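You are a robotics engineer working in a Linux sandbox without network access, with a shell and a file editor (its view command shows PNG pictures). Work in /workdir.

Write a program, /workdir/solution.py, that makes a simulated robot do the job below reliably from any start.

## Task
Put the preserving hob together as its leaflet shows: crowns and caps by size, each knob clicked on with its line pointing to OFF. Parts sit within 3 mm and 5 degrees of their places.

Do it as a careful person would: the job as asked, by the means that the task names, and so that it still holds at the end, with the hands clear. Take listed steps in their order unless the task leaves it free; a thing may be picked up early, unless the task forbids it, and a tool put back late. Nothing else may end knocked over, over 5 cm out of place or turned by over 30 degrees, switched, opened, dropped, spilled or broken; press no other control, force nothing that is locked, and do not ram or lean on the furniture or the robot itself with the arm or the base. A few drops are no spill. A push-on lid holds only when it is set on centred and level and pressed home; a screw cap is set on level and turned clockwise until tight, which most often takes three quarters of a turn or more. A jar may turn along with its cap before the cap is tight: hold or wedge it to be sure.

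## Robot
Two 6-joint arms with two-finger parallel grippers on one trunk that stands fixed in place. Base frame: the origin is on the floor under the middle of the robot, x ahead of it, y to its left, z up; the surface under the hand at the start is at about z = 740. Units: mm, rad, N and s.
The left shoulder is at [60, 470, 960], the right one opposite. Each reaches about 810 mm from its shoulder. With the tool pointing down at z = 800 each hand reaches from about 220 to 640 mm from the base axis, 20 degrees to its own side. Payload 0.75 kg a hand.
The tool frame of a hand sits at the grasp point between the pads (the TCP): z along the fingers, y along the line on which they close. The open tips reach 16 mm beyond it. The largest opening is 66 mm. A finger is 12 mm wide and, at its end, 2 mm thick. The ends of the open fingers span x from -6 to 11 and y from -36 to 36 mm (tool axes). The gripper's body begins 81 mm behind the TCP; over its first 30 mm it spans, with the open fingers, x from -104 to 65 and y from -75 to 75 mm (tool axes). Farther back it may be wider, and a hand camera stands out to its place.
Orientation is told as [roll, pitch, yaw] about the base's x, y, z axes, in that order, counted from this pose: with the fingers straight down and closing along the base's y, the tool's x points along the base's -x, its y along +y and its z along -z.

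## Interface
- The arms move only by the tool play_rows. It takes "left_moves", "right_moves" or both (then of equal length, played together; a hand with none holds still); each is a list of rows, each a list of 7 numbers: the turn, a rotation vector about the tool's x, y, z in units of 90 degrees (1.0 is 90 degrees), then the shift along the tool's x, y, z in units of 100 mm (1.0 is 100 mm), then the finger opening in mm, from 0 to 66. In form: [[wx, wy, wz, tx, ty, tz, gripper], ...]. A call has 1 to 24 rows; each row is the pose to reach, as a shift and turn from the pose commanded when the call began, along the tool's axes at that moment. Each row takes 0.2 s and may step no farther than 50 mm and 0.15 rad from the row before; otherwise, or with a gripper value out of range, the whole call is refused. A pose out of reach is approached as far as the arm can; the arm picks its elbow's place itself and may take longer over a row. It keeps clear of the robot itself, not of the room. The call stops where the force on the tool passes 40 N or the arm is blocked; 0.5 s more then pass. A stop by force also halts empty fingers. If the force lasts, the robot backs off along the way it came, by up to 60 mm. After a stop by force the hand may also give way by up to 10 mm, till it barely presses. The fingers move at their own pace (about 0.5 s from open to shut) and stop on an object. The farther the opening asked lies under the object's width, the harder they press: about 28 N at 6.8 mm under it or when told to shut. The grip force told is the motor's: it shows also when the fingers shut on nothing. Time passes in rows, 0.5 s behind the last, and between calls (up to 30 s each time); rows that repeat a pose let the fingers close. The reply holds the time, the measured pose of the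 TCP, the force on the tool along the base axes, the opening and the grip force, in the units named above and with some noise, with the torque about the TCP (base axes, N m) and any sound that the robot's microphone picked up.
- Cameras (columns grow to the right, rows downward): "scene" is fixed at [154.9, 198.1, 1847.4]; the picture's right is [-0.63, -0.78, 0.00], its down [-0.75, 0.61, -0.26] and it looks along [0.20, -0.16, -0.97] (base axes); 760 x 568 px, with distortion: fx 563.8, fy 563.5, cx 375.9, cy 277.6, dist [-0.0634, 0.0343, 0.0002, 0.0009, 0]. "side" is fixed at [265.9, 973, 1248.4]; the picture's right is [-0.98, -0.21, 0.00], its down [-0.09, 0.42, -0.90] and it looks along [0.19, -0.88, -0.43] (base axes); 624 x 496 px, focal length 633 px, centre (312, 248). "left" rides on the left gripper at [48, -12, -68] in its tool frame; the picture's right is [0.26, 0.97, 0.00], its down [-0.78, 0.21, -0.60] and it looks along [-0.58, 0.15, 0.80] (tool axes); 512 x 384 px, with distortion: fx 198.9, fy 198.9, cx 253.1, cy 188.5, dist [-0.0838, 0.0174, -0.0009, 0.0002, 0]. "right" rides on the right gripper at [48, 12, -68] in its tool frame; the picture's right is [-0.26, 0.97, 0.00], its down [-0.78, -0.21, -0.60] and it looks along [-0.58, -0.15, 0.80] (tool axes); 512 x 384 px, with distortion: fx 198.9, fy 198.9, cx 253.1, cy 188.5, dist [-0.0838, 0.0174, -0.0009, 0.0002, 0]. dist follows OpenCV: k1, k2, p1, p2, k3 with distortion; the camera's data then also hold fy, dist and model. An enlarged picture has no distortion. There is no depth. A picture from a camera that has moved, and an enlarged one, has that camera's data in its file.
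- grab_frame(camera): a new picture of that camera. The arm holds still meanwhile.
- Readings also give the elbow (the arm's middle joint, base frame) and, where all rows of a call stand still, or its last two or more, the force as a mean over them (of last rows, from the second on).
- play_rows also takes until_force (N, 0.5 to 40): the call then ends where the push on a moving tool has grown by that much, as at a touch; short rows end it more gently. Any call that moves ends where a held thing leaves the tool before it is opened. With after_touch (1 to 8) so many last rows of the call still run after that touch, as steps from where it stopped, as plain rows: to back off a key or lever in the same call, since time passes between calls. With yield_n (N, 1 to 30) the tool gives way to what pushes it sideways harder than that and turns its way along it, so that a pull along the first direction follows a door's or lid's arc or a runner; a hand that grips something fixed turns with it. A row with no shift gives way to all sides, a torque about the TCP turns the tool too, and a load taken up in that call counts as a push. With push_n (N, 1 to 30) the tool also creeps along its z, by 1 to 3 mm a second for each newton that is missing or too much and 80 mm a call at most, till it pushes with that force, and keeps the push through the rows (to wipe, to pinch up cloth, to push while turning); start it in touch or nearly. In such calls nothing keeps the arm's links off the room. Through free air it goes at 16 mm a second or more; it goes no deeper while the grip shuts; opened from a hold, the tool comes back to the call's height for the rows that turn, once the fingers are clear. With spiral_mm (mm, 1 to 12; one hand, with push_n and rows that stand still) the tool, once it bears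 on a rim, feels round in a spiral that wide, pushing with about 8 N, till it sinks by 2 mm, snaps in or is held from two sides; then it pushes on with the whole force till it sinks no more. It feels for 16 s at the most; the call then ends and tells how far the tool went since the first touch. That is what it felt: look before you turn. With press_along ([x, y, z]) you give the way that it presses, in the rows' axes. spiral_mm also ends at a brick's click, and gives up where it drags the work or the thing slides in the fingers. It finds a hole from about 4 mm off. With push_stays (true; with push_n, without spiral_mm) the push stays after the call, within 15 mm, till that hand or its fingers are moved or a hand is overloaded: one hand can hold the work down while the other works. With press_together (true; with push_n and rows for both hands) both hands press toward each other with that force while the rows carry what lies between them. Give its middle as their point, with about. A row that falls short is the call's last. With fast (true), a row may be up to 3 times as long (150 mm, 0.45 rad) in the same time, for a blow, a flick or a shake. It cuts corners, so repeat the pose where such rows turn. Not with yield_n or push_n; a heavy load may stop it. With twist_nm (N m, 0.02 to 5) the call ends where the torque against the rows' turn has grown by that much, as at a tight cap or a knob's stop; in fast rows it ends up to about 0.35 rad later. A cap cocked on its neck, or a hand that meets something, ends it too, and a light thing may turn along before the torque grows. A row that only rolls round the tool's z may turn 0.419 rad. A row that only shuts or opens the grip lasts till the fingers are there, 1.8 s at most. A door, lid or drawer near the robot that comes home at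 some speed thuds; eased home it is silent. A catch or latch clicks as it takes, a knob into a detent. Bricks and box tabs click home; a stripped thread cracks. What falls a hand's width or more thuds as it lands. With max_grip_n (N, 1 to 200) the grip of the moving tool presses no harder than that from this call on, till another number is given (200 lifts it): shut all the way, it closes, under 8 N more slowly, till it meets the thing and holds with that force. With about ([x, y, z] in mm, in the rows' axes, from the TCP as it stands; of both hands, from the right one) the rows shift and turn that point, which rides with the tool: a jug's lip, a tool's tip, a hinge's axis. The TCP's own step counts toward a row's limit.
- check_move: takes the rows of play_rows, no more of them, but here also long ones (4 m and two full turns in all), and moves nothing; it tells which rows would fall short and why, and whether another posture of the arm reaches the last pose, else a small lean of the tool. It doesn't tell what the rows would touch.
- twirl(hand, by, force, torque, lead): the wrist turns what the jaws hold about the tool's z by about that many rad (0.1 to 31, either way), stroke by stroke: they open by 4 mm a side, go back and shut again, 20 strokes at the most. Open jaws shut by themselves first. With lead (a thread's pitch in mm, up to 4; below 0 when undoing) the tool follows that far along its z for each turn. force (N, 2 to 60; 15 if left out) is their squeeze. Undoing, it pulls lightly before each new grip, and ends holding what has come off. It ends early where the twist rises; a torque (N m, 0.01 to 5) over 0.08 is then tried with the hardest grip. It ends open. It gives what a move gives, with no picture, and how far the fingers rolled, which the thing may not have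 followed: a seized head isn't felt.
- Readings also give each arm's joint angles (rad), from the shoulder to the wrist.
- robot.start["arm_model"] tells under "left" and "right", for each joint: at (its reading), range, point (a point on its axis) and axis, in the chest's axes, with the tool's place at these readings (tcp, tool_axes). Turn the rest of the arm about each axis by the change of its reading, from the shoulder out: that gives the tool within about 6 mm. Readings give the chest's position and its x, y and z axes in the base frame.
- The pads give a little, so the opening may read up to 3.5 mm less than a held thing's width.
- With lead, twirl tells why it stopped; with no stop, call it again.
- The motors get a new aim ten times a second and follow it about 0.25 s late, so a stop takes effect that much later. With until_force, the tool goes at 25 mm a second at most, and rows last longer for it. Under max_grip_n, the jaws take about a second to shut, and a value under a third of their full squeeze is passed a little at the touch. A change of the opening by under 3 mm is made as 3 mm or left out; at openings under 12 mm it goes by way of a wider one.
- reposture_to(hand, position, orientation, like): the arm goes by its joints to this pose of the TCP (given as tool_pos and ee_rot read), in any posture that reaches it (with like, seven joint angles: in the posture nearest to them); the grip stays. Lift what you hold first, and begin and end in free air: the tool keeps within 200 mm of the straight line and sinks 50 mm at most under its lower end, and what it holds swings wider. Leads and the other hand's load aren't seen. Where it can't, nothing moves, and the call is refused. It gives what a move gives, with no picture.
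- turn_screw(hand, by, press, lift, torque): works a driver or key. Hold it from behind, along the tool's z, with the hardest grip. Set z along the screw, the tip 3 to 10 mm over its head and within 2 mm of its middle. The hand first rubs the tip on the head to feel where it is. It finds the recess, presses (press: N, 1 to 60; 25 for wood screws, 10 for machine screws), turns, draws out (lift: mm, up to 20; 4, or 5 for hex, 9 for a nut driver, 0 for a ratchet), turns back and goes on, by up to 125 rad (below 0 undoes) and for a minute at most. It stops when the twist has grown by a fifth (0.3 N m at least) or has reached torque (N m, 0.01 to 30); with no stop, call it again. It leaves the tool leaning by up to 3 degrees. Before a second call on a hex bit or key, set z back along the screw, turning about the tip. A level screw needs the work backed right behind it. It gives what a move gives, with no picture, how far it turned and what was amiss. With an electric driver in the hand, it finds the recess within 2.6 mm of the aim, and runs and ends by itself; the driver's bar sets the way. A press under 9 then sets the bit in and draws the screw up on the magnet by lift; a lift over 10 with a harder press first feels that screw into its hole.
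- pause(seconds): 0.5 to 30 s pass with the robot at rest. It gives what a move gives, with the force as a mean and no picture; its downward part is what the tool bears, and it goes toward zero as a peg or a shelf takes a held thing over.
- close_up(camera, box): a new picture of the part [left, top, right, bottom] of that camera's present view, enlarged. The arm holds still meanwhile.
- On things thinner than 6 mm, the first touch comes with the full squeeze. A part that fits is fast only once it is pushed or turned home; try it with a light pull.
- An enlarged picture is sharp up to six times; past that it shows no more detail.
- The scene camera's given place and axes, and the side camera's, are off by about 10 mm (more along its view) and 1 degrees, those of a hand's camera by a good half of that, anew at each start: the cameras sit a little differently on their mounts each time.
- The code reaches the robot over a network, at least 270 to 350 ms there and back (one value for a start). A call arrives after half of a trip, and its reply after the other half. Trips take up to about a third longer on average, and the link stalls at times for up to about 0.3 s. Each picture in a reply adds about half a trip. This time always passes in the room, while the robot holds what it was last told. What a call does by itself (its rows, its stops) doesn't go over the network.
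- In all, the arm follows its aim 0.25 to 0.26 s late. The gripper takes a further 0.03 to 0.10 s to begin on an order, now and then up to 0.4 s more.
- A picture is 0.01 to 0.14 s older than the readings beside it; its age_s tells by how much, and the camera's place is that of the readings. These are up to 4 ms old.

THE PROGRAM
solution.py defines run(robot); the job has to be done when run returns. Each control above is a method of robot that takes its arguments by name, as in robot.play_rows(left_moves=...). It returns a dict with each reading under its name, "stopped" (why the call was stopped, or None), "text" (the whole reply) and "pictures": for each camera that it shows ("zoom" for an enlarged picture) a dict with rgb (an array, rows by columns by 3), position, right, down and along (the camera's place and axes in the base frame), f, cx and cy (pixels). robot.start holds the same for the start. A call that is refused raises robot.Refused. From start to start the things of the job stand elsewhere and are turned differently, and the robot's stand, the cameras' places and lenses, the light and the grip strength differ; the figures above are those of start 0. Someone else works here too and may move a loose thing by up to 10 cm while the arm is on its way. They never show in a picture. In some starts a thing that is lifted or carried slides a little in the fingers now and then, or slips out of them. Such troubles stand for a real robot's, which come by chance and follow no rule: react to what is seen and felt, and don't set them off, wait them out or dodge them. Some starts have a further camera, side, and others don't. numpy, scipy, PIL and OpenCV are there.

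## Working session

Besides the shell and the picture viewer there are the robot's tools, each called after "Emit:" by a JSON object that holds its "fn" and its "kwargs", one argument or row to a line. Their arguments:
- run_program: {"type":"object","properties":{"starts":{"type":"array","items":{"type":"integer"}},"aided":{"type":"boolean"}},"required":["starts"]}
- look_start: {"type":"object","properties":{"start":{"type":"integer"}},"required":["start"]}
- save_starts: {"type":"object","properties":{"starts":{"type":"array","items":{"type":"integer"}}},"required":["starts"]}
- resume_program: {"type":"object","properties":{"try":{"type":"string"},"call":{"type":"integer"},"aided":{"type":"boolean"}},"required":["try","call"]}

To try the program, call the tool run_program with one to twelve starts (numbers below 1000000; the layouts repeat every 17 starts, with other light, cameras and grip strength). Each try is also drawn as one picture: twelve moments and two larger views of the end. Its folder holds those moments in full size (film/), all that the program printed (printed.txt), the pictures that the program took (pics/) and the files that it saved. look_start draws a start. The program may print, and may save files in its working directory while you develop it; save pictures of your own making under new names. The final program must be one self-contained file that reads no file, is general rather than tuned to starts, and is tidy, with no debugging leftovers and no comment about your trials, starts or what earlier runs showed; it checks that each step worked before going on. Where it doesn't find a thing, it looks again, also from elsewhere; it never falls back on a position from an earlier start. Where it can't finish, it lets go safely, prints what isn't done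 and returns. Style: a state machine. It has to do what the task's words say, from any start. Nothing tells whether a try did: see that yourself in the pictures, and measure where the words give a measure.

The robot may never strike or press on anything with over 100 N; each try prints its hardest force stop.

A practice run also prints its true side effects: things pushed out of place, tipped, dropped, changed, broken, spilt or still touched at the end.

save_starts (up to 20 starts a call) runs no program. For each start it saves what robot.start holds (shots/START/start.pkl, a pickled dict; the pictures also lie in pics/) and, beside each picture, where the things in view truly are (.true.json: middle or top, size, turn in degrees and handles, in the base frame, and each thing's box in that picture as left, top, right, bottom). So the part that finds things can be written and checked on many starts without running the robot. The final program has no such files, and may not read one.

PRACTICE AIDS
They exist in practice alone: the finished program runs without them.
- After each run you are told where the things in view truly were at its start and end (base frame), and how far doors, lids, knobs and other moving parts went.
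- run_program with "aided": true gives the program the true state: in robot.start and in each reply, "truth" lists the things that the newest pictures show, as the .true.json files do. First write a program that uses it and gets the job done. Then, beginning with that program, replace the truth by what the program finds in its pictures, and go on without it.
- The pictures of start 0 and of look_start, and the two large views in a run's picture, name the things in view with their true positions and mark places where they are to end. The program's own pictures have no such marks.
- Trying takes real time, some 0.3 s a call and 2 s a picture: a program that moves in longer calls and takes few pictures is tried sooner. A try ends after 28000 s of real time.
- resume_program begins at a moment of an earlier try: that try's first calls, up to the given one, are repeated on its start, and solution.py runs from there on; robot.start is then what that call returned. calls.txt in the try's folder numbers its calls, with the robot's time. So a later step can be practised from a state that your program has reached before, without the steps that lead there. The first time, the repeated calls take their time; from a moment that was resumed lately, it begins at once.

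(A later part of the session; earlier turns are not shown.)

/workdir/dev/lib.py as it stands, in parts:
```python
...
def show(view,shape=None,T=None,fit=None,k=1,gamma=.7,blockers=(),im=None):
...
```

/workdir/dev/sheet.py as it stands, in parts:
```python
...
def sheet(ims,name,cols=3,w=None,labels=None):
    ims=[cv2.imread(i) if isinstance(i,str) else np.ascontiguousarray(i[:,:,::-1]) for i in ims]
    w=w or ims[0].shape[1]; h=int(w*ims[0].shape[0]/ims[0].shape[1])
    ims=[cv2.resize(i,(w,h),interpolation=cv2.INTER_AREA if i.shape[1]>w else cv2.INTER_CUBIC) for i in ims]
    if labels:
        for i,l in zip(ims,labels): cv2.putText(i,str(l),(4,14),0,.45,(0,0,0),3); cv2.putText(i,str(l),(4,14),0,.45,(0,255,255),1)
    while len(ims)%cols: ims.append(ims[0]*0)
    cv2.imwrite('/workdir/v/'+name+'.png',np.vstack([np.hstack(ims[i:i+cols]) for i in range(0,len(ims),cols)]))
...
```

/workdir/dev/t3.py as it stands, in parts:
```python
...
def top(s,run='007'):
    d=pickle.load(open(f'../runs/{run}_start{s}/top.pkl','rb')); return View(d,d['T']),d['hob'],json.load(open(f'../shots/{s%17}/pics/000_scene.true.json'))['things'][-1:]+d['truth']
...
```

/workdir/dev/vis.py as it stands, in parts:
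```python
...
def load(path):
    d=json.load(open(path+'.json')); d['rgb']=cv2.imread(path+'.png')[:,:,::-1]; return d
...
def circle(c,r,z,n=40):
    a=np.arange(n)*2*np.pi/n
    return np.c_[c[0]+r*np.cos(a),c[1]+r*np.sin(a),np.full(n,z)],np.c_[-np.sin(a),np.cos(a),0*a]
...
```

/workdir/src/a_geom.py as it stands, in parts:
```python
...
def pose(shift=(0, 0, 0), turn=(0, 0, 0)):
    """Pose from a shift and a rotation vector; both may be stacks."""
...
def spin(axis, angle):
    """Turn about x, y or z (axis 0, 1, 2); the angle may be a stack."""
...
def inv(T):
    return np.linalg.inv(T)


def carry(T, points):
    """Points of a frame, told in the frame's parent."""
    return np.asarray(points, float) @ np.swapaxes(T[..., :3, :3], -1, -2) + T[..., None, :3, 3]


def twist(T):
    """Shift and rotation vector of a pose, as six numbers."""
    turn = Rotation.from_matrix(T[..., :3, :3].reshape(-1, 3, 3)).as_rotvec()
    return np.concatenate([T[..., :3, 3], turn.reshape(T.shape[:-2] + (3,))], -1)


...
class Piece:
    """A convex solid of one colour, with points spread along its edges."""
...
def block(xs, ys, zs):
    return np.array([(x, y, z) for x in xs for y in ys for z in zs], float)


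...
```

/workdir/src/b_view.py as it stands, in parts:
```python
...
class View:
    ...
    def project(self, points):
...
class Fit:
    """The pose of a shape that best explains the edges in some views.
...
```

```bash
cd /workdir; cat src/g_plan.py; cat dev/build.py dev/lib.py dev/x1.py dev/t7.py dev/t1.py dev/t2.py
```

```text
# ---------------------------------------------------------------- what stands where, and planning

ROBOT_PRISMS = [prism(-50, 0, (250, 700), top=95)] + [prism(*s[:2], radius=110, top=300) for s in SHOULDERS.values()]


@dataclass(eq=False)
class Part:
    kind: Kind
    T: np.ndarray
    seat: int = None        # the seat that it has been put on
    relays: int = 0         # how often it has been set down on the way


@dataclass
class Move:
    """One pick and place. Source and target are poses of the part, the grasp is the hand's pose on it."""
    cost: float
    part: Part
    side: str
    grasp: np.ndarray
    source: np.ndarray
    target: np.ndarray
    seat: int = None


def hand_points(opening):
    """Points on the outside of the hand, in its frame."""
    sections = [finger_corners(back) for back in (0, 3, 6, 10, 14, 19, 24, 30, 37, 45, 54, 64, 75)]
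    finger = np.vstack([np.vstack([c, (c[0] + c[2]) / 2, (c[1] + c[3]) / 2, (c[2] + c[3]) / 2]) for c in sections])
    finger[:, 1] = np.minimum(finger[:, 1], 28) + opening / 2
    return np.vstack([finger, finger * (1, -1, 1),
                      block((-30, 0, 30), np.linspace(-75, 75, 11), (-97,)),
                      block((36, 48, 60), (-28, -14, 0, 14, 28), (-72, -95)),
                      block((-110, -70), (-35, 0, 35), (-115,)),
                      block((-45, 45), (-45, 45), (-130, -215))])


def part_points(kind):
    """Points on the underside of a part."""
    if kind is SUPPORT:
        return np.vstack([block((-55, 55), np.linspace(-55, 55, 15), (0,)), block(np.linspace(-55, 55, 15), (-55, 55), (0,))])
    return lathe([(kind.radius, 0), (kind.radius / 2, 0)], sides=16)


def clearance(points, prisms, far=30.):
    """Least distance of each set of points (..., n, 3) from the prisms, up to `far`."""
    least = np.full(points.shape[:-1], far)
    low, high = points.reshape(-1, 3).min(0) - far, points.reshape(-1, 3).max(0) + far
    for x, y, yaw, half_x, half_y, radius, top in prisms:
        size = np.hypot(half_x, half_y) + radius
        if top < low[2] or not (low[0] - size < x < high[0] + size and low[1] - size < y < high[1] + size):
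            continue
        near = points[..., 2] < top + far
        dx, dy, dz = (points[near] - (x, y, top)).T
        u, v = abs(dx * np.cos(yaw) + dy * np.sin(yaw)) - half_x, abs(dy * np.cos(yaw) - dx * np.sin(yaw)) - half_y
        aside = np.hypot(np.maximum(u, 0), np.maximum(v, 0)) - radius
        least[near] = np.minimum(least[near], np.hypot(np.maximum(aside, 0), np.maximum(dz, 0)))
    return least.min(-1)


def approach_opening(kind):
    return min(OPEN, kind.width + 16)


def release_opening(kind):
    return min(OPEN, kind.width + 9)


def grasps(kind):
    """Poses of the hand on a part."""
    tilts = np.radians([0, 8, 16, 23, 29, 35, 40, 45])
    if kind is KNOB:
        return np.array([hand_pose(kind.grip_at, yaw, tilt) for yaw in (0, np.pi) for tilt in np.r_[tilts[:5], -tilts[1:5]]])
    return hand_pose(kind.grip_at, 0, tilts)


def turns(kind):
    """The turns about z that leave a part as it was."""
    count = kind.symmetry or 24
    return spin(2, np.arange(count) * 2 * np.pi / count)


class World:
    """The hob, the parts, and the moves that the arms can make among them."""

    def __init__(self, hob, arms):
        self.hob, self.arms = hob, arms
        self.front = 0.
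        self.parts = []

    def seat_pose(self, kind, seat):
        return self.hob @ pose(kind.seats[seat])

    def free_seats(self, kind):
        taken = [part.seat for part in self.parts if part.kind is kind]
        return [seat for seat in range(len(kind.seats)) if seat not in taken]

    def prisms(self, without=None):
        groups = [(ROBOT_PRISMS, pose(TABLE * UP)), (HOB_PRISMS, self.hob)]
        groups += [(part.kind.prisms, part.T) for part in self.parts if part is not without]
        return np.array([(*carry(T, [(x, y, 0)])[0, :2], heading(T), half_x, half_y, radius, T[2, 3] + top)
                         for prisms, T in groups for x, y, half_x, half_y, radius, top in prisms])

    def things(self, near, without=None):
        """The parts about a point, as things that block the view."""
        return [(part.kind.shape, part.T) for part in self.parts
                if part is not without and np.linalg.norm(part.T[:2, 3] - near[:2]) < 260]

    def strain(self, side, hands, rise):
        """How awkward each of the hand poses is for the arm; infinite if it cannot take it and rise from it."""
        calibration = self.arms[side].calibration
        q = calibration.joints(hands)
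        _, _, elbow, forearm, pitch, roll = np.moveaxis(q, -1, 0)
        raised = calibration.joints(pose(rise * UP) @ hands)[..., 2]
        able = ((elbow > .42) & (raised > .3) & (elbow < 2.3) & (abs(forearm) < 1.7)
                & (pitch > .35) & (pitch < 2.05) & (abs(roll) < 2.85))
        strain = ((lean(hands @ DOWN) / .55) ** 2 + .12 * roll ** 2 + .3 * forearm ** 2
                  + 3 * np.maximum(.6 - elbow, 0) + 3 * np.maximum(.7 - pitch, 0))
        return np.where(able, strain, np.inf)

    def options(self, side, kind, T, prisms, opening):
        """For each grasp, the cost of having the hand on a part at that pose, and the part's best turned pose."""
        turned = T @ turns(kind)
        hands = turned[None] @ grasps(kind)[:, None]
        cost = self.strain(side, hands, 60 if kind is SUPPORT else 35)
        able = np.isfinite(cost)
        if able.any():
            room = clearance(carry(hands[able], hand_points(opening)), prisms)
            cost[able] += np.where(room > 1.5, 4 * np.exp(-room / 3.5), np.inf)
        return cost.min(1), turned[cost.argmin(1)]

    def spots(self, kind, prisms):
        """Free poses on the table between the arms where a part can be set down, with their costs."""
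        places = block(np.arange(-self.front, -100., 12.), np.arange(-420., 421., 12.), (0,))
        yaws = np.arange(12 if kind is KNOB else 6 if kind is SUPPORT else 1) * (np.pi / 6 if kind is KNOB else np.pi / 12)
        poses = (self.hob @ pose(places)[:, None] @ spin(2, yaws)).reshape(-1, 4, 4)
        poses = poses[abs(poses[:, 1, 3]) < 230]
        footprints = carry(poses, part_points(kind))
        edge = carry(inv(self.hob), footprints.reshape(-1, 3))[:, 0].reshape(len(poses), -1).min(1) + self.front
        room = np.minimum(clearance(footprints, prisms, 45.), edge + (0 if kind is SUPPORT else -15))
        if kind is SUPPORT:
            room = np.minimum(room, clearance(carry(poses, block(*[np.linspace(-40, 40, 5)] * 2, (0,))), prisms, 45.))
        poses, room = poses[room > 6], room[room > 6]
        cost = 3 * np.exp(-room / 12)
        reach = np.max([np.linalg.norm(poses[:, :2, 3] - s[:2], axis=1) for s in SHOULDERS.values()], axis=0)
        chosen = []
        for i in np.argsort(cost + np.maximum(reach - 540, 0) / 100):
            if all(np.linalg.norm(poses[i, :2, 3] - poses[j, :2, 3]) > 45
                   or abs(wrap(heading(poses[i]) - heading(poses[j]))) > .2 for j in chosen):
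                chosen.append(i)
                if len(chosen) == (48 if kind.symmetry else 10):
                    break
        return zip(poses[chosen], cost[chosen])

    def plan(self, part, seats):
        """The best next move that brings a part to one of the seats, directly or by way of the table."""
        kind, prisms = part.kind, self.prisms(part)
        wide, narrow = approach_opening(kind), release_opening(kind)
        picks = {side: self.options(side, kind, part.T, prisms, wide) for side in self.arms}
        ends = {(side, seat): self.options(side, kind, pose(kind.let_go * UP) @ self.seat_pose(kind, seat), prisms, narrow)
                for side in self.arms for seat in seats}

        def leg(side, end, seat=None, extra=0.):
            g = (picks[side][0] + end[0]).argmin()
            target = end[1][g] if seat is None else pose(-kind.let_go * UP) @ end[1][g]
            return Move(picks[side][0][g] + end[0][g] + extra, part, side, grasps(kind)[g], picks[side][1][g], target, seat)

        moves = [leg(side, end, seat) for (side, seat), end in ends.items()]
        toll = 2.5 + 6 * part.relays
        if min(move.cost for move in moves) > toll + 1:
            for spot, cost in self.spots(kind, prisms):
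                there = {side: self.options(side, kind, spot, prisms, wide) for side in self.arms}
                onward = min((there[side][0] + end[0]).min() for (side, _), end in ends.items())
                moves += [leg(side, there[side], extra=toll + cost + onward) for side in self.arms]
        best = min(moves, key=lambda move: move.cost)
        return best if np.isfinite(best.cost) else None

    def route(self, side, start, end, points, prisms):
        """A path that rises from the start, crosses clear of everything and sinks to the end."""
        for z in max(start[2, 3], end[2, 3]) + np.arange(0., 170., 10.):
            over = [pose((z - T[2, 3]) * UP) @ T for T in (start, end)]
            across = within_reach(side, sweep(side, *over, 60))
            if clearance(carry(across, points), prisms).min() > 16:
                break
        return np.vstack([straight(start, across[0], 10), across, straight(across[-1], end, 10)])
import sys,glob
src=''.join(open(f).read() for f in sorted(glob.glob('/workdir/src/[a-z]_*.py')))
for f in sys.argv[1:]: src+='\n\n'+open('/workdir/dev/'+f).read()
open('/workdir/solution.py','w').write(src)
import glob,pickle,sys,json,time
for f in sorted(glob.glob('/workdir/src/[a-y]_*.py')): exec(compile(open(f).read(),f,'exec'),globals())
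from sheet import sheet
np.set_printoptions(suppress=True,linewidth=200,precision=2)
def reading(r,h):
    T=pose(r[h+'_tool_pos']); T[:3,:3]=Rotation.from_euler('xyz',r[h+'_ee_rot']).as_matrix()@np.diag([-1.,1,-1]); return T
def show(view,shape=None,T=None,fit=None,k=1,gamma=.7,blockers=(),im=None):
    if im is None: im=cv2.resize((255*(view.rgb/255)**gamma).astype(np.uint8),None,fx=k,fy=k,interpolation=cv2.INTER_CUBIC)
    def dots(px,col):
        for u in px:
            if abs(u).max()<3000: cv2.circle(im,tuple(int(x) for x in ((u+.5)*k-.5)*16),12,col,-1,cv2.LINE_AA,4)
    if fit is not None:
        i=0
        for v,p,n,q,f in fit.matches:
            g=fit.good[i:i+len(p)]; i+=len(p)
            if v is view: px=v.project(carry(fit.T,p)); dots(px[g],(0,255,0)); dots(px[~g],(255,0,255))
    if shape is not None: dots(view.project(carry(T,outline(view,shape,T,blockers)[0])),(0,255,255))
    return im
def loadpic(path):
    d=json.load(open(path+'.json')); d['rgb']=cv2.imread(path+'.png')[:,:,::-1]; return d
def loadrun(run): return pickle.load(open(f'/workdir/runs/{run}/log.pkl','rb'))
import pickle,time
def run(robot):
    np.set_printoptions(suppress=True,linewidth=200,precision=1)
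    arms={s:Arm(robot,s) for s in SHOULDERS}
    for a in arms.values():
        a.sync(); a.follow(sweep(a.side,a.hand(),a.parking(),80))
    cam=SceneCamera(robot); T0=cam.T; hob=cam.calibrate()
    t=time.time(); top=cam.overview()
    print(hob[:3,3],np.degrees(heading(hob)),twist(inv(T0)@cam.T)*[1,1,1,57,57,57],time.time()-t)
    truth=robot.grab_frame(camera='scene')['truth']
    pickle.dump(dict(rgb=top.rgb.round().astype(np.uint8),f=top.focal[0],cx=top.centre[0]+.5,cy=top.centre[1]+.5,T=top.T,hob=hob,truth=truth),open('top.pkl','wb'))
from lib import *
from t2 import truthparts
class A:
    def __init__(s,side): s.calibration=Calibration(side)
for s in (map(int,sys.argv[1:]) if sys.argv[1:] else range(17)):
    truth=json.load(open(f'../shots/{s}/pics/000_scene.true.json'))['things']
    for c in ('side','left','right'):
        try: truth+=[t for t in json.load(open(f'../shots/{s}/pics/000_{c}.true.json'))['things'] if t['centre'] not in [u['centre'] for u in truth]]
        except FileNotFoundError: pass
    c=np.array([t['centre'] for t in truth if t['name']=='preserving hob'][0])[:2]+[0,10]
    w=World(pose((*c,TABLE)),{h:A(h) for h in SHOULDERS}); w.front=252; w.parts=[Part(k,T) for k,T in truthparts(truth)]
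    out=[];t=time.time()
    for step in STEPS:
        while True:
            todo=[p for p in w.parts if p.kind in step and p.seat is None]
            if not todo: break
            M=[m for m in (w.plan(p,w.free_seats(p.kind)) for p in ([p for p in todo if p.relays] or todo)) if m]
            if not M: out.append('FAIL '+todo[0].kind.name); break
            m=min(M,key=lambda m:m.cost); p=m.part; p.T=m.target; p.seat=m.seat; p.relays+=m.seat is None
            out.append(f"{p.kind.name.split()[-1][:2]}{m.side[0].upper()}{'>' if m.seat is None else ''}{np.degrees(lean(m.grasp@DOWN)):.0f}({m.cost:.0f})")
    print(s,c,len(w.parts),len(out),round(time.time()-t,1),' '.join(out))
from lib import *
ims=[]; out={}
for run in ['005_start4','005_start12','005_start6','005_start9']:
    st,log=loadrun(run); c=np.array([t['centre'] for t in st['truth'] if t['name']=='preserving hob'][0])[:2]+[0,10]
    H=pose((*c,TABLE))
    for h in MOUNTS:
        D=[]
        for n,k,r,_ in log:
            if n=='play_rows': last=r
            if n=='grab_frame' and k['camera']==h: D.append((r['pictures'][h],last))
        t=time.time(); M,sh=max([fit_mount(p,h,66) for p,_ in D[:2]],key=lambda x:x[1]); cal=Calibration(h); print(run,h,sh,twist(M@inv(MOUNTS[h])),time.time()-t)
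        E=[];t=time.time()
        for i,(p,r) in enumerate(D):
            q=backward(inv(cal.shoulder)@camera_pose(p)@inv(TIPS@MOUNTS[h])); T=cal.hand(q)
            v=View(p,T@M,fingers_at(T,66))
            f=Fit([v],HOB,H,np.r_[[12]*3,[.06]*3] if i<3 else np.r_[[4]*3,[.02]*3],(30,20,10,5,2.5,1.2) if i<3 else (6,3,1.5,1),T)
            E.append(np.r_[f.x[:3],np.degrees(f.x[3:]),f.count,f.share,f.doubt[:3].max(),np.degrees(f.doubt[3:].max())])
            if f.count>60 and f.share>.5: cal.learn(q,H@inv(f.T)@T,f.info)
            if i in(0,5) : ims.append(show(v,fit=f))
        E=np.array(E); print(E[:8] if run=='005_start4' else E[:2]); print('rms late',np.sqrt((E[8:]**2).mean(0)),time.time()-t); print((cal.values/cal.SPREAD).round(1))
        out[run,h]=(M,cal.values)
pickle.dump(out,open('/tmp/cal.pkl','wb'))
sheet(ims[:12],'a',3,512)
from lib import *
cal=pickle.load(open('/tmp/cal.pkl','rb'))
NAME={'mixer tube':TUBE,'pan support':SUPPORT,'hob knob':KNOB}
for s,a,b in zip(BURNERS,CROWNS,CAPS): NAME[s+' burner crown']=a; NAME[s+' burner cap']=b
def truthparts(T):
    return [(NAME[t['name']],pose((*t['centre'][:2],t['foot_top_z'][0]),(0,0,np.radians(t['yaw']+90)))) for t in T if t['name'] in NAME]
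if __name__=='__main__':
  ims={}; E={}
  for run in ['005_start4','005_start12','005_start6','005_start9']:
    st,log=loadrun(run); P=truthparts(st['truth']); c=np.array([t['centre'] for t in st['truth'] if t['name']=='preserving hob'][0])[:2]+[0,10]; H=pose((*c,TABLE))
    for h in MOUNTS:
        M,vals=cal[run,h]; C=Calibration(h); C.values=vals
        for n,k,r,_ in log:
            if n in('grab_frame','close_up') and k['camera']==h:
                p=list(r['pictures'].values())[0]
                q=backward(inv(C.shoulder)@camera_pose(p)@inv(TIPS@MOUNTS[h])); T=C.hand(q); v=View(p,T@M,fingers_at(T,66)+[(HOB,H)])
                for i,(kind,TP) in enumerate(P):
                    c=TP[None,:3,3]+[0,0,10]
                    if not v.shows(c,30)[0] or v.scale(c)[0]<1.15 or len(outline(v,kind.shape,TP)[0])<50: continue
                    sp=np.r_[3,3,1,.003,.003,.05 if kind.symmetry else 0]
                    f=Fit([v],kind.shape,TP,sp,(4,2,1,.5),blockers=[(k2.shape,T2) for j,(k2,T2) in enumerate(P) if j!=i and np.linalg.norm(T2[:2,3]-TP[:2,3])<160])
                    key=kind.name.split()[-1]
                    E.setdefault(key,[]).append(np.r_[f.T[:3,3]-TP[:3,3],np.degrees(f.x[5]),f.share])
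                    im=show(v,fit=f,k=3); u=((v.project(c)[0]+.5)*3).astype(int); w=int(3*v.scale(c)[0]*(kind.radius*1.3+15)); im=cv2.copyMakeBorder(im,w,w,w,w,0)
                    ims.setdefault(key,[]).append((v.scale(c)[0],im[u[1]:u[1]+2*w,u[0]:u[0]+2*w].copy()))
  for k in E: print(k,len(E[k]),np.mean(E[k],0),np.std(E[k],0))
  sheet([im for k,n in (('tube',5),('crown',10),('cap',5),('knob',5),('support',5)) for _,im in sorted(ims[k],key=lambda x:-x[0])[:n]],'a',5,300)
```

View /workdir/start0/pics/000_scene.png

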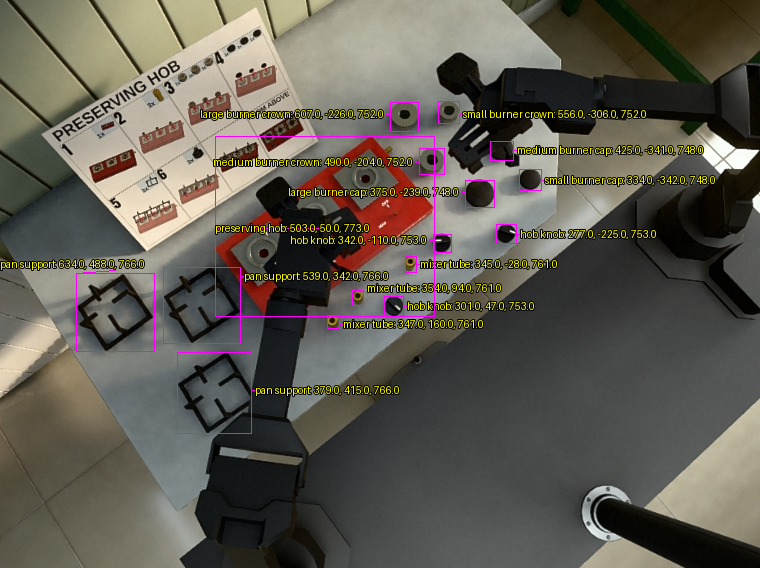

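View /workdir/start0/pics/000_side.png

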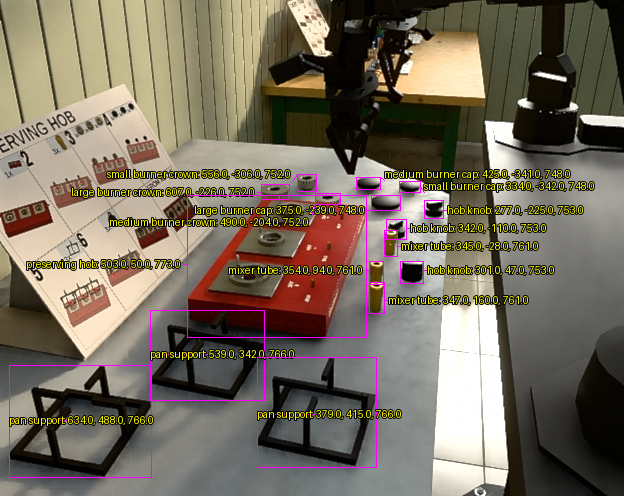

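```bash
cd /workdir; python3 -c "
import json
d=json.load(open('shots/1/pics/000_scene.true.json'))
print(d.keys())
for t in d['things']: print(t)
" | cut -c1-420; cat dev/t3.py dev/t4.py; tail -30 runs/007_start1/printed.txt; ls runs/007_start1 runs/007_start1/film
```

```text
dict_keys(['time_s', 'things'])
{'name': 'mixer tube', 'centre': [372.0, 155.0, 761.0], 'size': [21.0, 21.0, 43.0], 'yaw': -121.0, 'tilt': 0, 'foot_top_z': [740.0, 783.0], 'box': [325, 273, 334, 287]}
{'name': 'large burner crown', 'centre': [694.0, -256.0, 752.0], 'size': [58.0, 58.0, 25.0], 'yaw': -86.0, 'tilt': 0, 'foot_top_z': [740.0, 765.0], 'box': [531, 222, 557, 248]}
{'name': 'large burner cap', 'centre': [329.0, -253.0, 748.0], 'size': [60.0, 60.0, 16.0], 'yaw': 130.0, 'tilt': 0, 'foot_top_z': [740.0, 755.0], 'box': [471, 361, 492, 386]}
{'name': 'pan support', 'centre': [642.0, 443.0, 766.0], 'size': [110.0, 110.0, 52.0], 'yaw': -36.0, 'tilt': 0, 'foot_top_z': [740.0, 792.0], 'box': [247, 119, 306, 172]}
{'name': 'mixer tube', 'centre': [317.0, 341.0, 761.0], 'size': [21.0, 21.0, 43.0], 'yaw': 180.0, 'tilt': 0, 'foot_top_z': [740.0, 783.0], 'box': [243, 263, 254, 275]}
{'name': 'small burner crown', 'centre': [608.0, -322.0, 752.0], 'size': [42.0, 42.0, 25.0], 'yaw': 12.0, 'tilt': 0, 'foot_top_z': [740.0, 765.0], 'box': [548, 267, 567, 286]}
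{'name': 'small burner cap', 'centre': [344.0, -340.0, 748.0], 'size': [44.0, 44.0, 16.0], 'yaw': 109.0, 'tilt': 0, 'foot_top_z': [740.0, 755.0], 'box': [522, 373, 533, 390]}
{'name': 'pan support', 'centre': [421.0, 287.0, 766.0], 'size': [110.0, 110.0, 52.0], 'yaw': -86.0, 'tilt': 0, 'foot_top_z': [740.0, 792.0], 'box': [260, 227, 319, 272]}
{'name': 'mixer tube', 'centre': [635.0, 326.0, 761.0], 'size': [21.0, 21.0, 43.0], 'yaw': -124.0, 'tilt': 0, 'foot_top_z': [740.0, 783.0], 'box': [311, 154, 320, 169]}
{'name': 'medium burner crown', 'centre': [475.0, -275.0, 752.0], 'size': [50.0, 50.0, 25.0], 'yaw': -102.0, 'tilt': 0, 'foot_top_z': [740.0, 765.0], 'box': [507, 307, 530, 330]}
{'name': 'medium burner cap', 'centre': [419.0, -370.0, 748.0], 'size': [52.0, 52.0, 16.0], 'yaw': -172.0, 'tilt': 0, 'foot_top_z': [740.0, 755.0], 'box': [536, 347, 560, 370]}
{'name': 'pan support', 'centre': [361.0, 438.0, 766.0], 'size': [110.0, 110.0, 52.0], 'yaw': -19.0, 'tilt': 0, 'foot_top_z': [740.0, 792.0], 'box': [202, 210, 256, 271]}
{'name': 'hob knob', 'centre': [347.0, 1.0, 753.0], 'size': [36.0, 36.0, 27.0], 'yaw': -157.0, 'tilt': 0, 'foot_top_z': [740.0, 767.0], 'box': [378, 311, 393, 327]}
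{'name': 'hob knob', 'centre': [359.0, -64.0, 753.0], 'size': [36.0, 36.0, 27.0], 'yaw': -8.0, 'tilt': 0, 'foot_top_z': [740.0, 767.0], 'box': [405, 318, 421, 335]}
{'name': 'hob knob', 'centre': [275.0, -72.0, 753.0], 'size': [36.0, 36.0, 27.0], 'yaw': 35.0, 'tilt': 0, 'foot_top_z': [740.0, 767.0], 'box': [393, 352, 409, 369]}
{'name': 'preserving hob', 'centre': [503.0, 0.0, 773.0], 'size': [410.0, 200.0, 67.0], 'yaw': -90.0, 'tilt': 0, 'foot_top_z': [740.0, 807.0], 'box': [315, 191, 505, 305]}
from lib import *
S=[0,1,2,3,5,7,8,10,11,14,15,16]
def top(s,run='007'):
    d=pickle.load(open(f'../runs/{run}_start{s}/top.pkl','rb')); return View(d,d['T']),d['hob'],json.load(open(f'../shots/{s%17}/pics/000_scene.true.json'))['things'][-1:]+d['truth']
if __name__=='__main__':
    sheet([top(s)[0].rgb.astype(np.uint8) for s in S],'a',3,660,S)
from t3 import *
from t2 import truthparts
for s in S:
    v,hob,truth=top(s); P=truthparts(truth); c=np.array([t['centre'] for t in truth if t['name']=='preserving hob'][0])[:2]+[0,10]; W=hob@inv(pose((*c,TABLE)))
    P=[(k,W@T) for k,T in P]; t=time.time(); line=[];E=[]
    for kind in KINDS:
        good=[];bad=[];rank=[]
        for i,g in enumerate(candidates(v,kind,TABLE,10)):
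            l=carry(inv(hob),g[None,:3,3])[0]
            if abs(l[0])<100 and abs(l[1])<195: continue
            f=fit_standing(v,kind,g,[(HOB,hob)])
            if f is None: continue
            d=[(np.linalg.norm(T[:2,3]-f.T[:2,3]),j) for j,(k,T) in enumerate(P)]; dd,j=min(d)
            if dd<4 and P[j][0] is kind: good.append(f.share); rank.append(i); E.append((dd,abs(np.degrees(wrap(heading(f.T)-heading(P[j][1]),2*np.pi/kind.symmetry))) if kind.symmetry else 0))
            else: bad.append((round(f.share,2),P[j][0].name if dd<10 else tuple(l[:2].round())))
        line.append(f"{kind.name[0]+kind.name.split()[-1][:2]} {'' if len(good)==len(kind.seats) else 'MISSING'} {min(good or [0]):.2f}/{max(rank or [0])} {bad or ''}")
    print(s,round(table_front(v,hob)),np.max(E,0),round(time.time()-t,1),' '.join(line))
[512.   -9.2 740. ] 0.09630977258693585 [ 17.2   1.2 -22.2   0.3  -0.7   0.2] 6.213421106338501
runs/007_start1:
calls.txt
film
film.png
pics
printed.txt
solution.py
top.pkl

runs/007_start1/film:
00_0s.png
01_0s.png
02_6s.png
03_6s.png
04_10s.png
05_10s.png
06_12s.png
07_12s.png
08_17s.png
09_17s.png
10_17s.png
11_17s.png
```

```bash
cd /workdir/dev; cat > t8.py <<'E'
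from t3 import *
ims=[]
for s in S:
    v,hob,truth=top(s); im=v.rgb.astype(np.uint8).copy()
    for x in range(100,301,50):
        for y in range(-300,301,50):
            u=v.project(carry(hob,[(x,y,0)]))[0]; cv2.circle(im,tuple(int(a) for a in u),3,(0,0,255) if y else (255,0,0),-1)
    c=v.project(carry(hob,[(100,0,0)]))[0].astype(int)
    im=cv2.copyMakeBorder(im,200,200,200,200,0)
    ims.append(im[c[1]+200-380:c[1]+200+100,c[0]+200-520:c[0]+200+520])
sheet(ims,'a',3,620,S)
E
python3 t8.py
```

```text
(no output)
```

View /workdir/v/a.png

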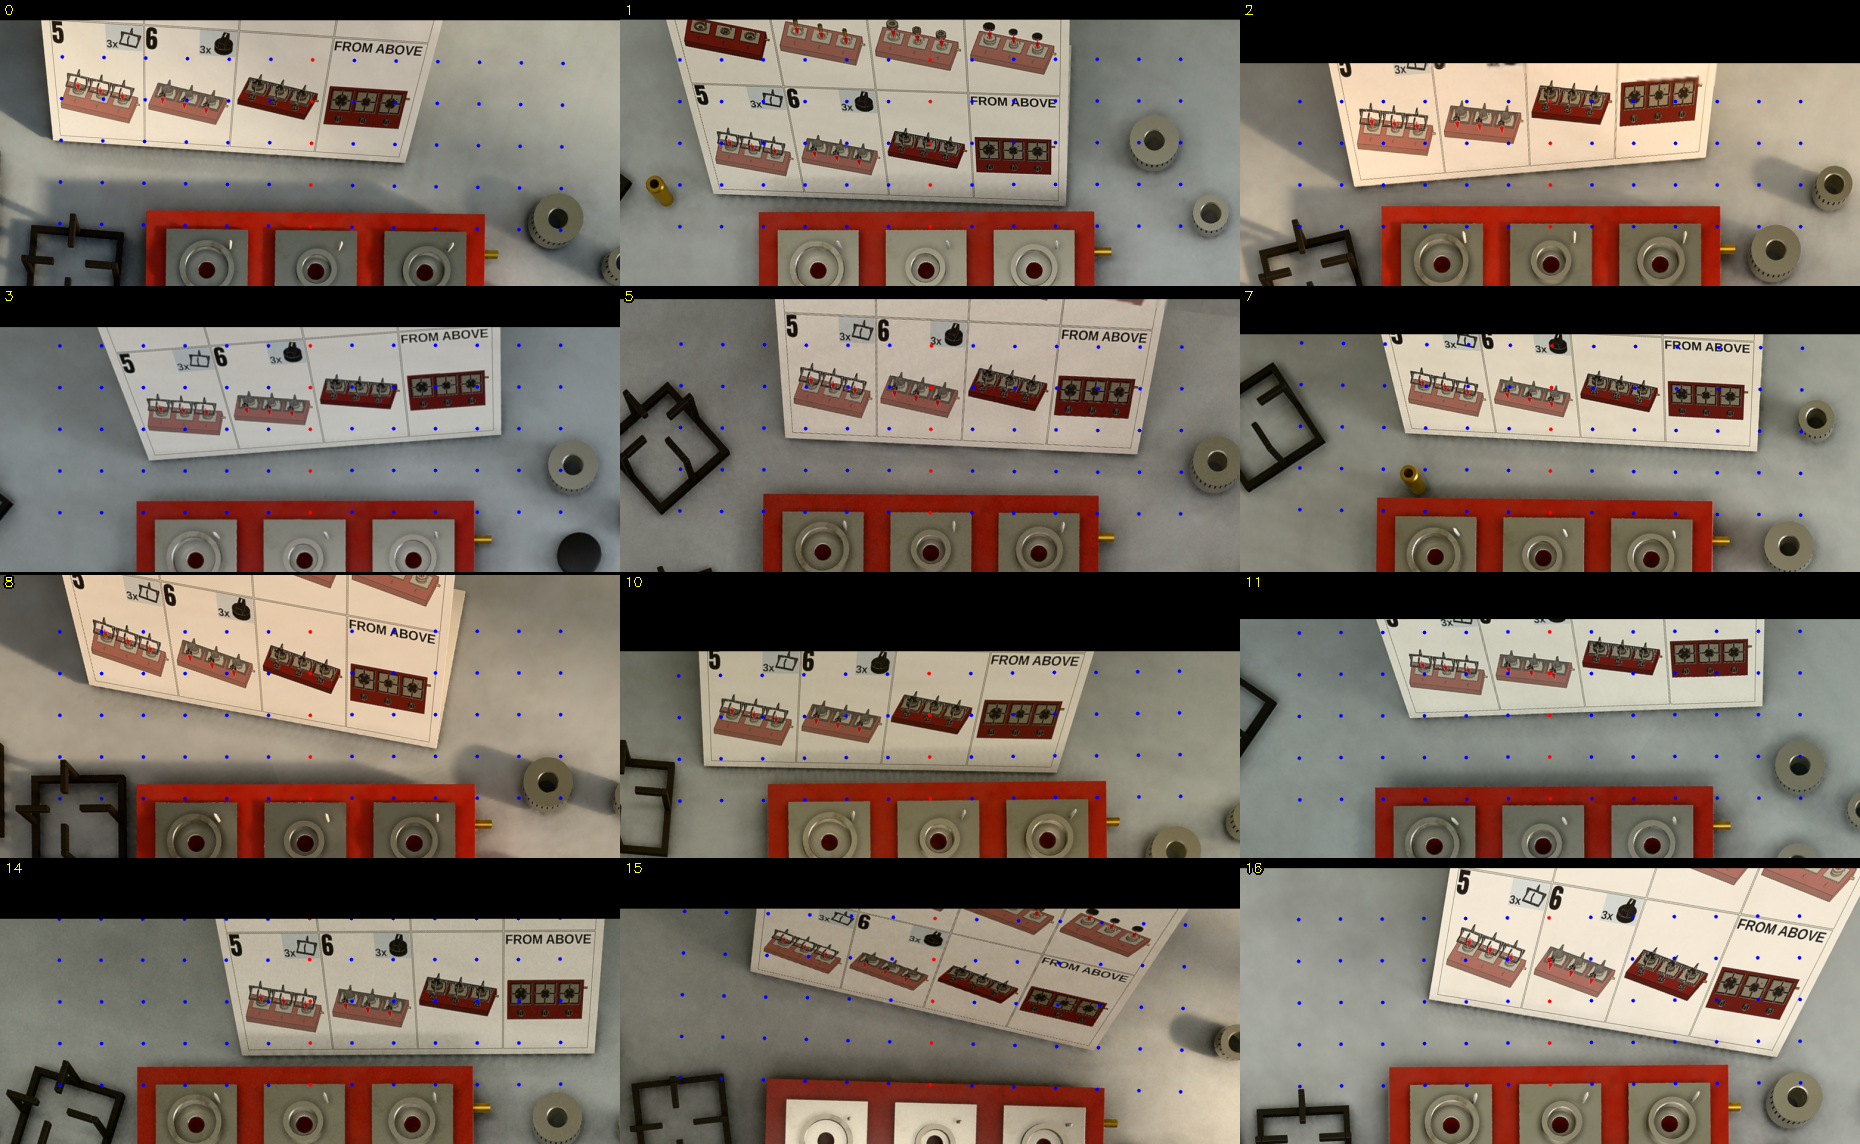

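```bash
cd /workdir/dev; cat > t8.py <<'E'
from t3 import *
ims=[]
def leaf(a): return [Piece(carry(spin(1,a),block((0,.5),(-210,210),(0,297))),'white',8.)]
for s in S:
    v,hob,truth=top(s); t=time.time(); out=[]
    for a in (30,35,40):
        L=leaf(np.radians(a))
        fits=[Fit([v],L,hob@pose((x,y,0),(0,0,w)),np.r_[40,40,0,0,0,.15],(40,25,12,6,3)) for x in (150,200) for y in (-100,-50,0,50,100) for w in (-.13,.13)]
        f=max(fits,key=lambda f:f.count); out.append((f.count,round(f.share,2),sum(g.count>.9*f.count for g in fits)))
        if a==35: F=f; LL=L
    g=Fit([v],LL,F.T,np.r_[5,5,0,0,.1,.02],(6,3,2,1))
    print(s,out,twist(inv(hob)@g.T)*[1,1,1,57,57,57],g.share,time.time()-t)
    ims.append(show(v,fit=F)[:600])
sheet(ims,'a',3,620,S)
E
python3 t8.py
```

```text
0 [(69, 0.78, 2), (68, 0.78, 2), (70, 0.82, 2)] [189.41 100.46   0.    -0.12  -4.74  -2.93] 0.7752808988764045 0.638883113861084
1 [(79, 0.75, 2), (81, 0.79, 2), (79, 0.78, 1)] [132.26  47.39   0.     0.03   1.9   -2.07] 0.7475728155339806 0.5936174392700195
2 [(68, 0.85, 1), (67, 0.86, 1), (53, 0.68, 2)] [165.77  25.75   0.     0.17  -4.17   4.75] 0.85 0.5341441631317139
3 [(73, 0.81, 1), (68, 0.77, 2), (58, 0.67, 2)] [178.26 -18.79   0.     0.04  -1.14   4.08] 0.7727272727272727 0.613396167755127
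5 [(73, 0.79, 2), (72, 0.8, 2), (67, 0.76, 2)] [180.25 -37.1    0.    -0.1   -4.76  -2.32] 0.7934782608695652 0.5641276836395264
7 [(71, 0.83, 3), (70, 0.83, 1), (69, 0.83, 2)] [184.92 -37.15   0.     0.     0.03  -2.36] 0.8333333333333334 0.4326913356781006
8 [(60, 0.65, 1), (65, 0.71, 1), (62, 0.69, 1)] [197.4   52.1   -0.    -0.13  -1.44 -10.38] 0.6630434782608695 0.5271704196929932
10 [(68, 0.8, 2), (68, 0.81, 2), (73, 0.88, 2)] [136.34  61.22   0.    -0.04  -2.9   -1.59] 0.8 0.49953556060791016
11 [(67, 0.84, 2), (65, 0.82, 2), (66, 0.85, 2)] [204.14 -44.73   0.     0.02  -1.14   1.69] 0.8227848101265823 0.5213100910186768
14 [(71, 0.8, 1), (66, 0.75, 1), (62, 0.72, 1)] [ 136.59 -127.96    0.      0.01   -5.02    0.23] 0.797752808988764 0.4951796531677246
15 [(70, 0.74, 2), (72, 0.79, 2), (68, 0.76, 2)] [189.12  15.31  -0.     0.04   0.4  -11.33] 0.7582417582417582 0.5991144180297852
16 [(76, 0.82, 1), (69, 0.76, 3), (73, 0.8, 3)] [167.72 -61.92  -0.     0.13   1.53  -9.86] 0.7912087912087912 0.519237756729126
```

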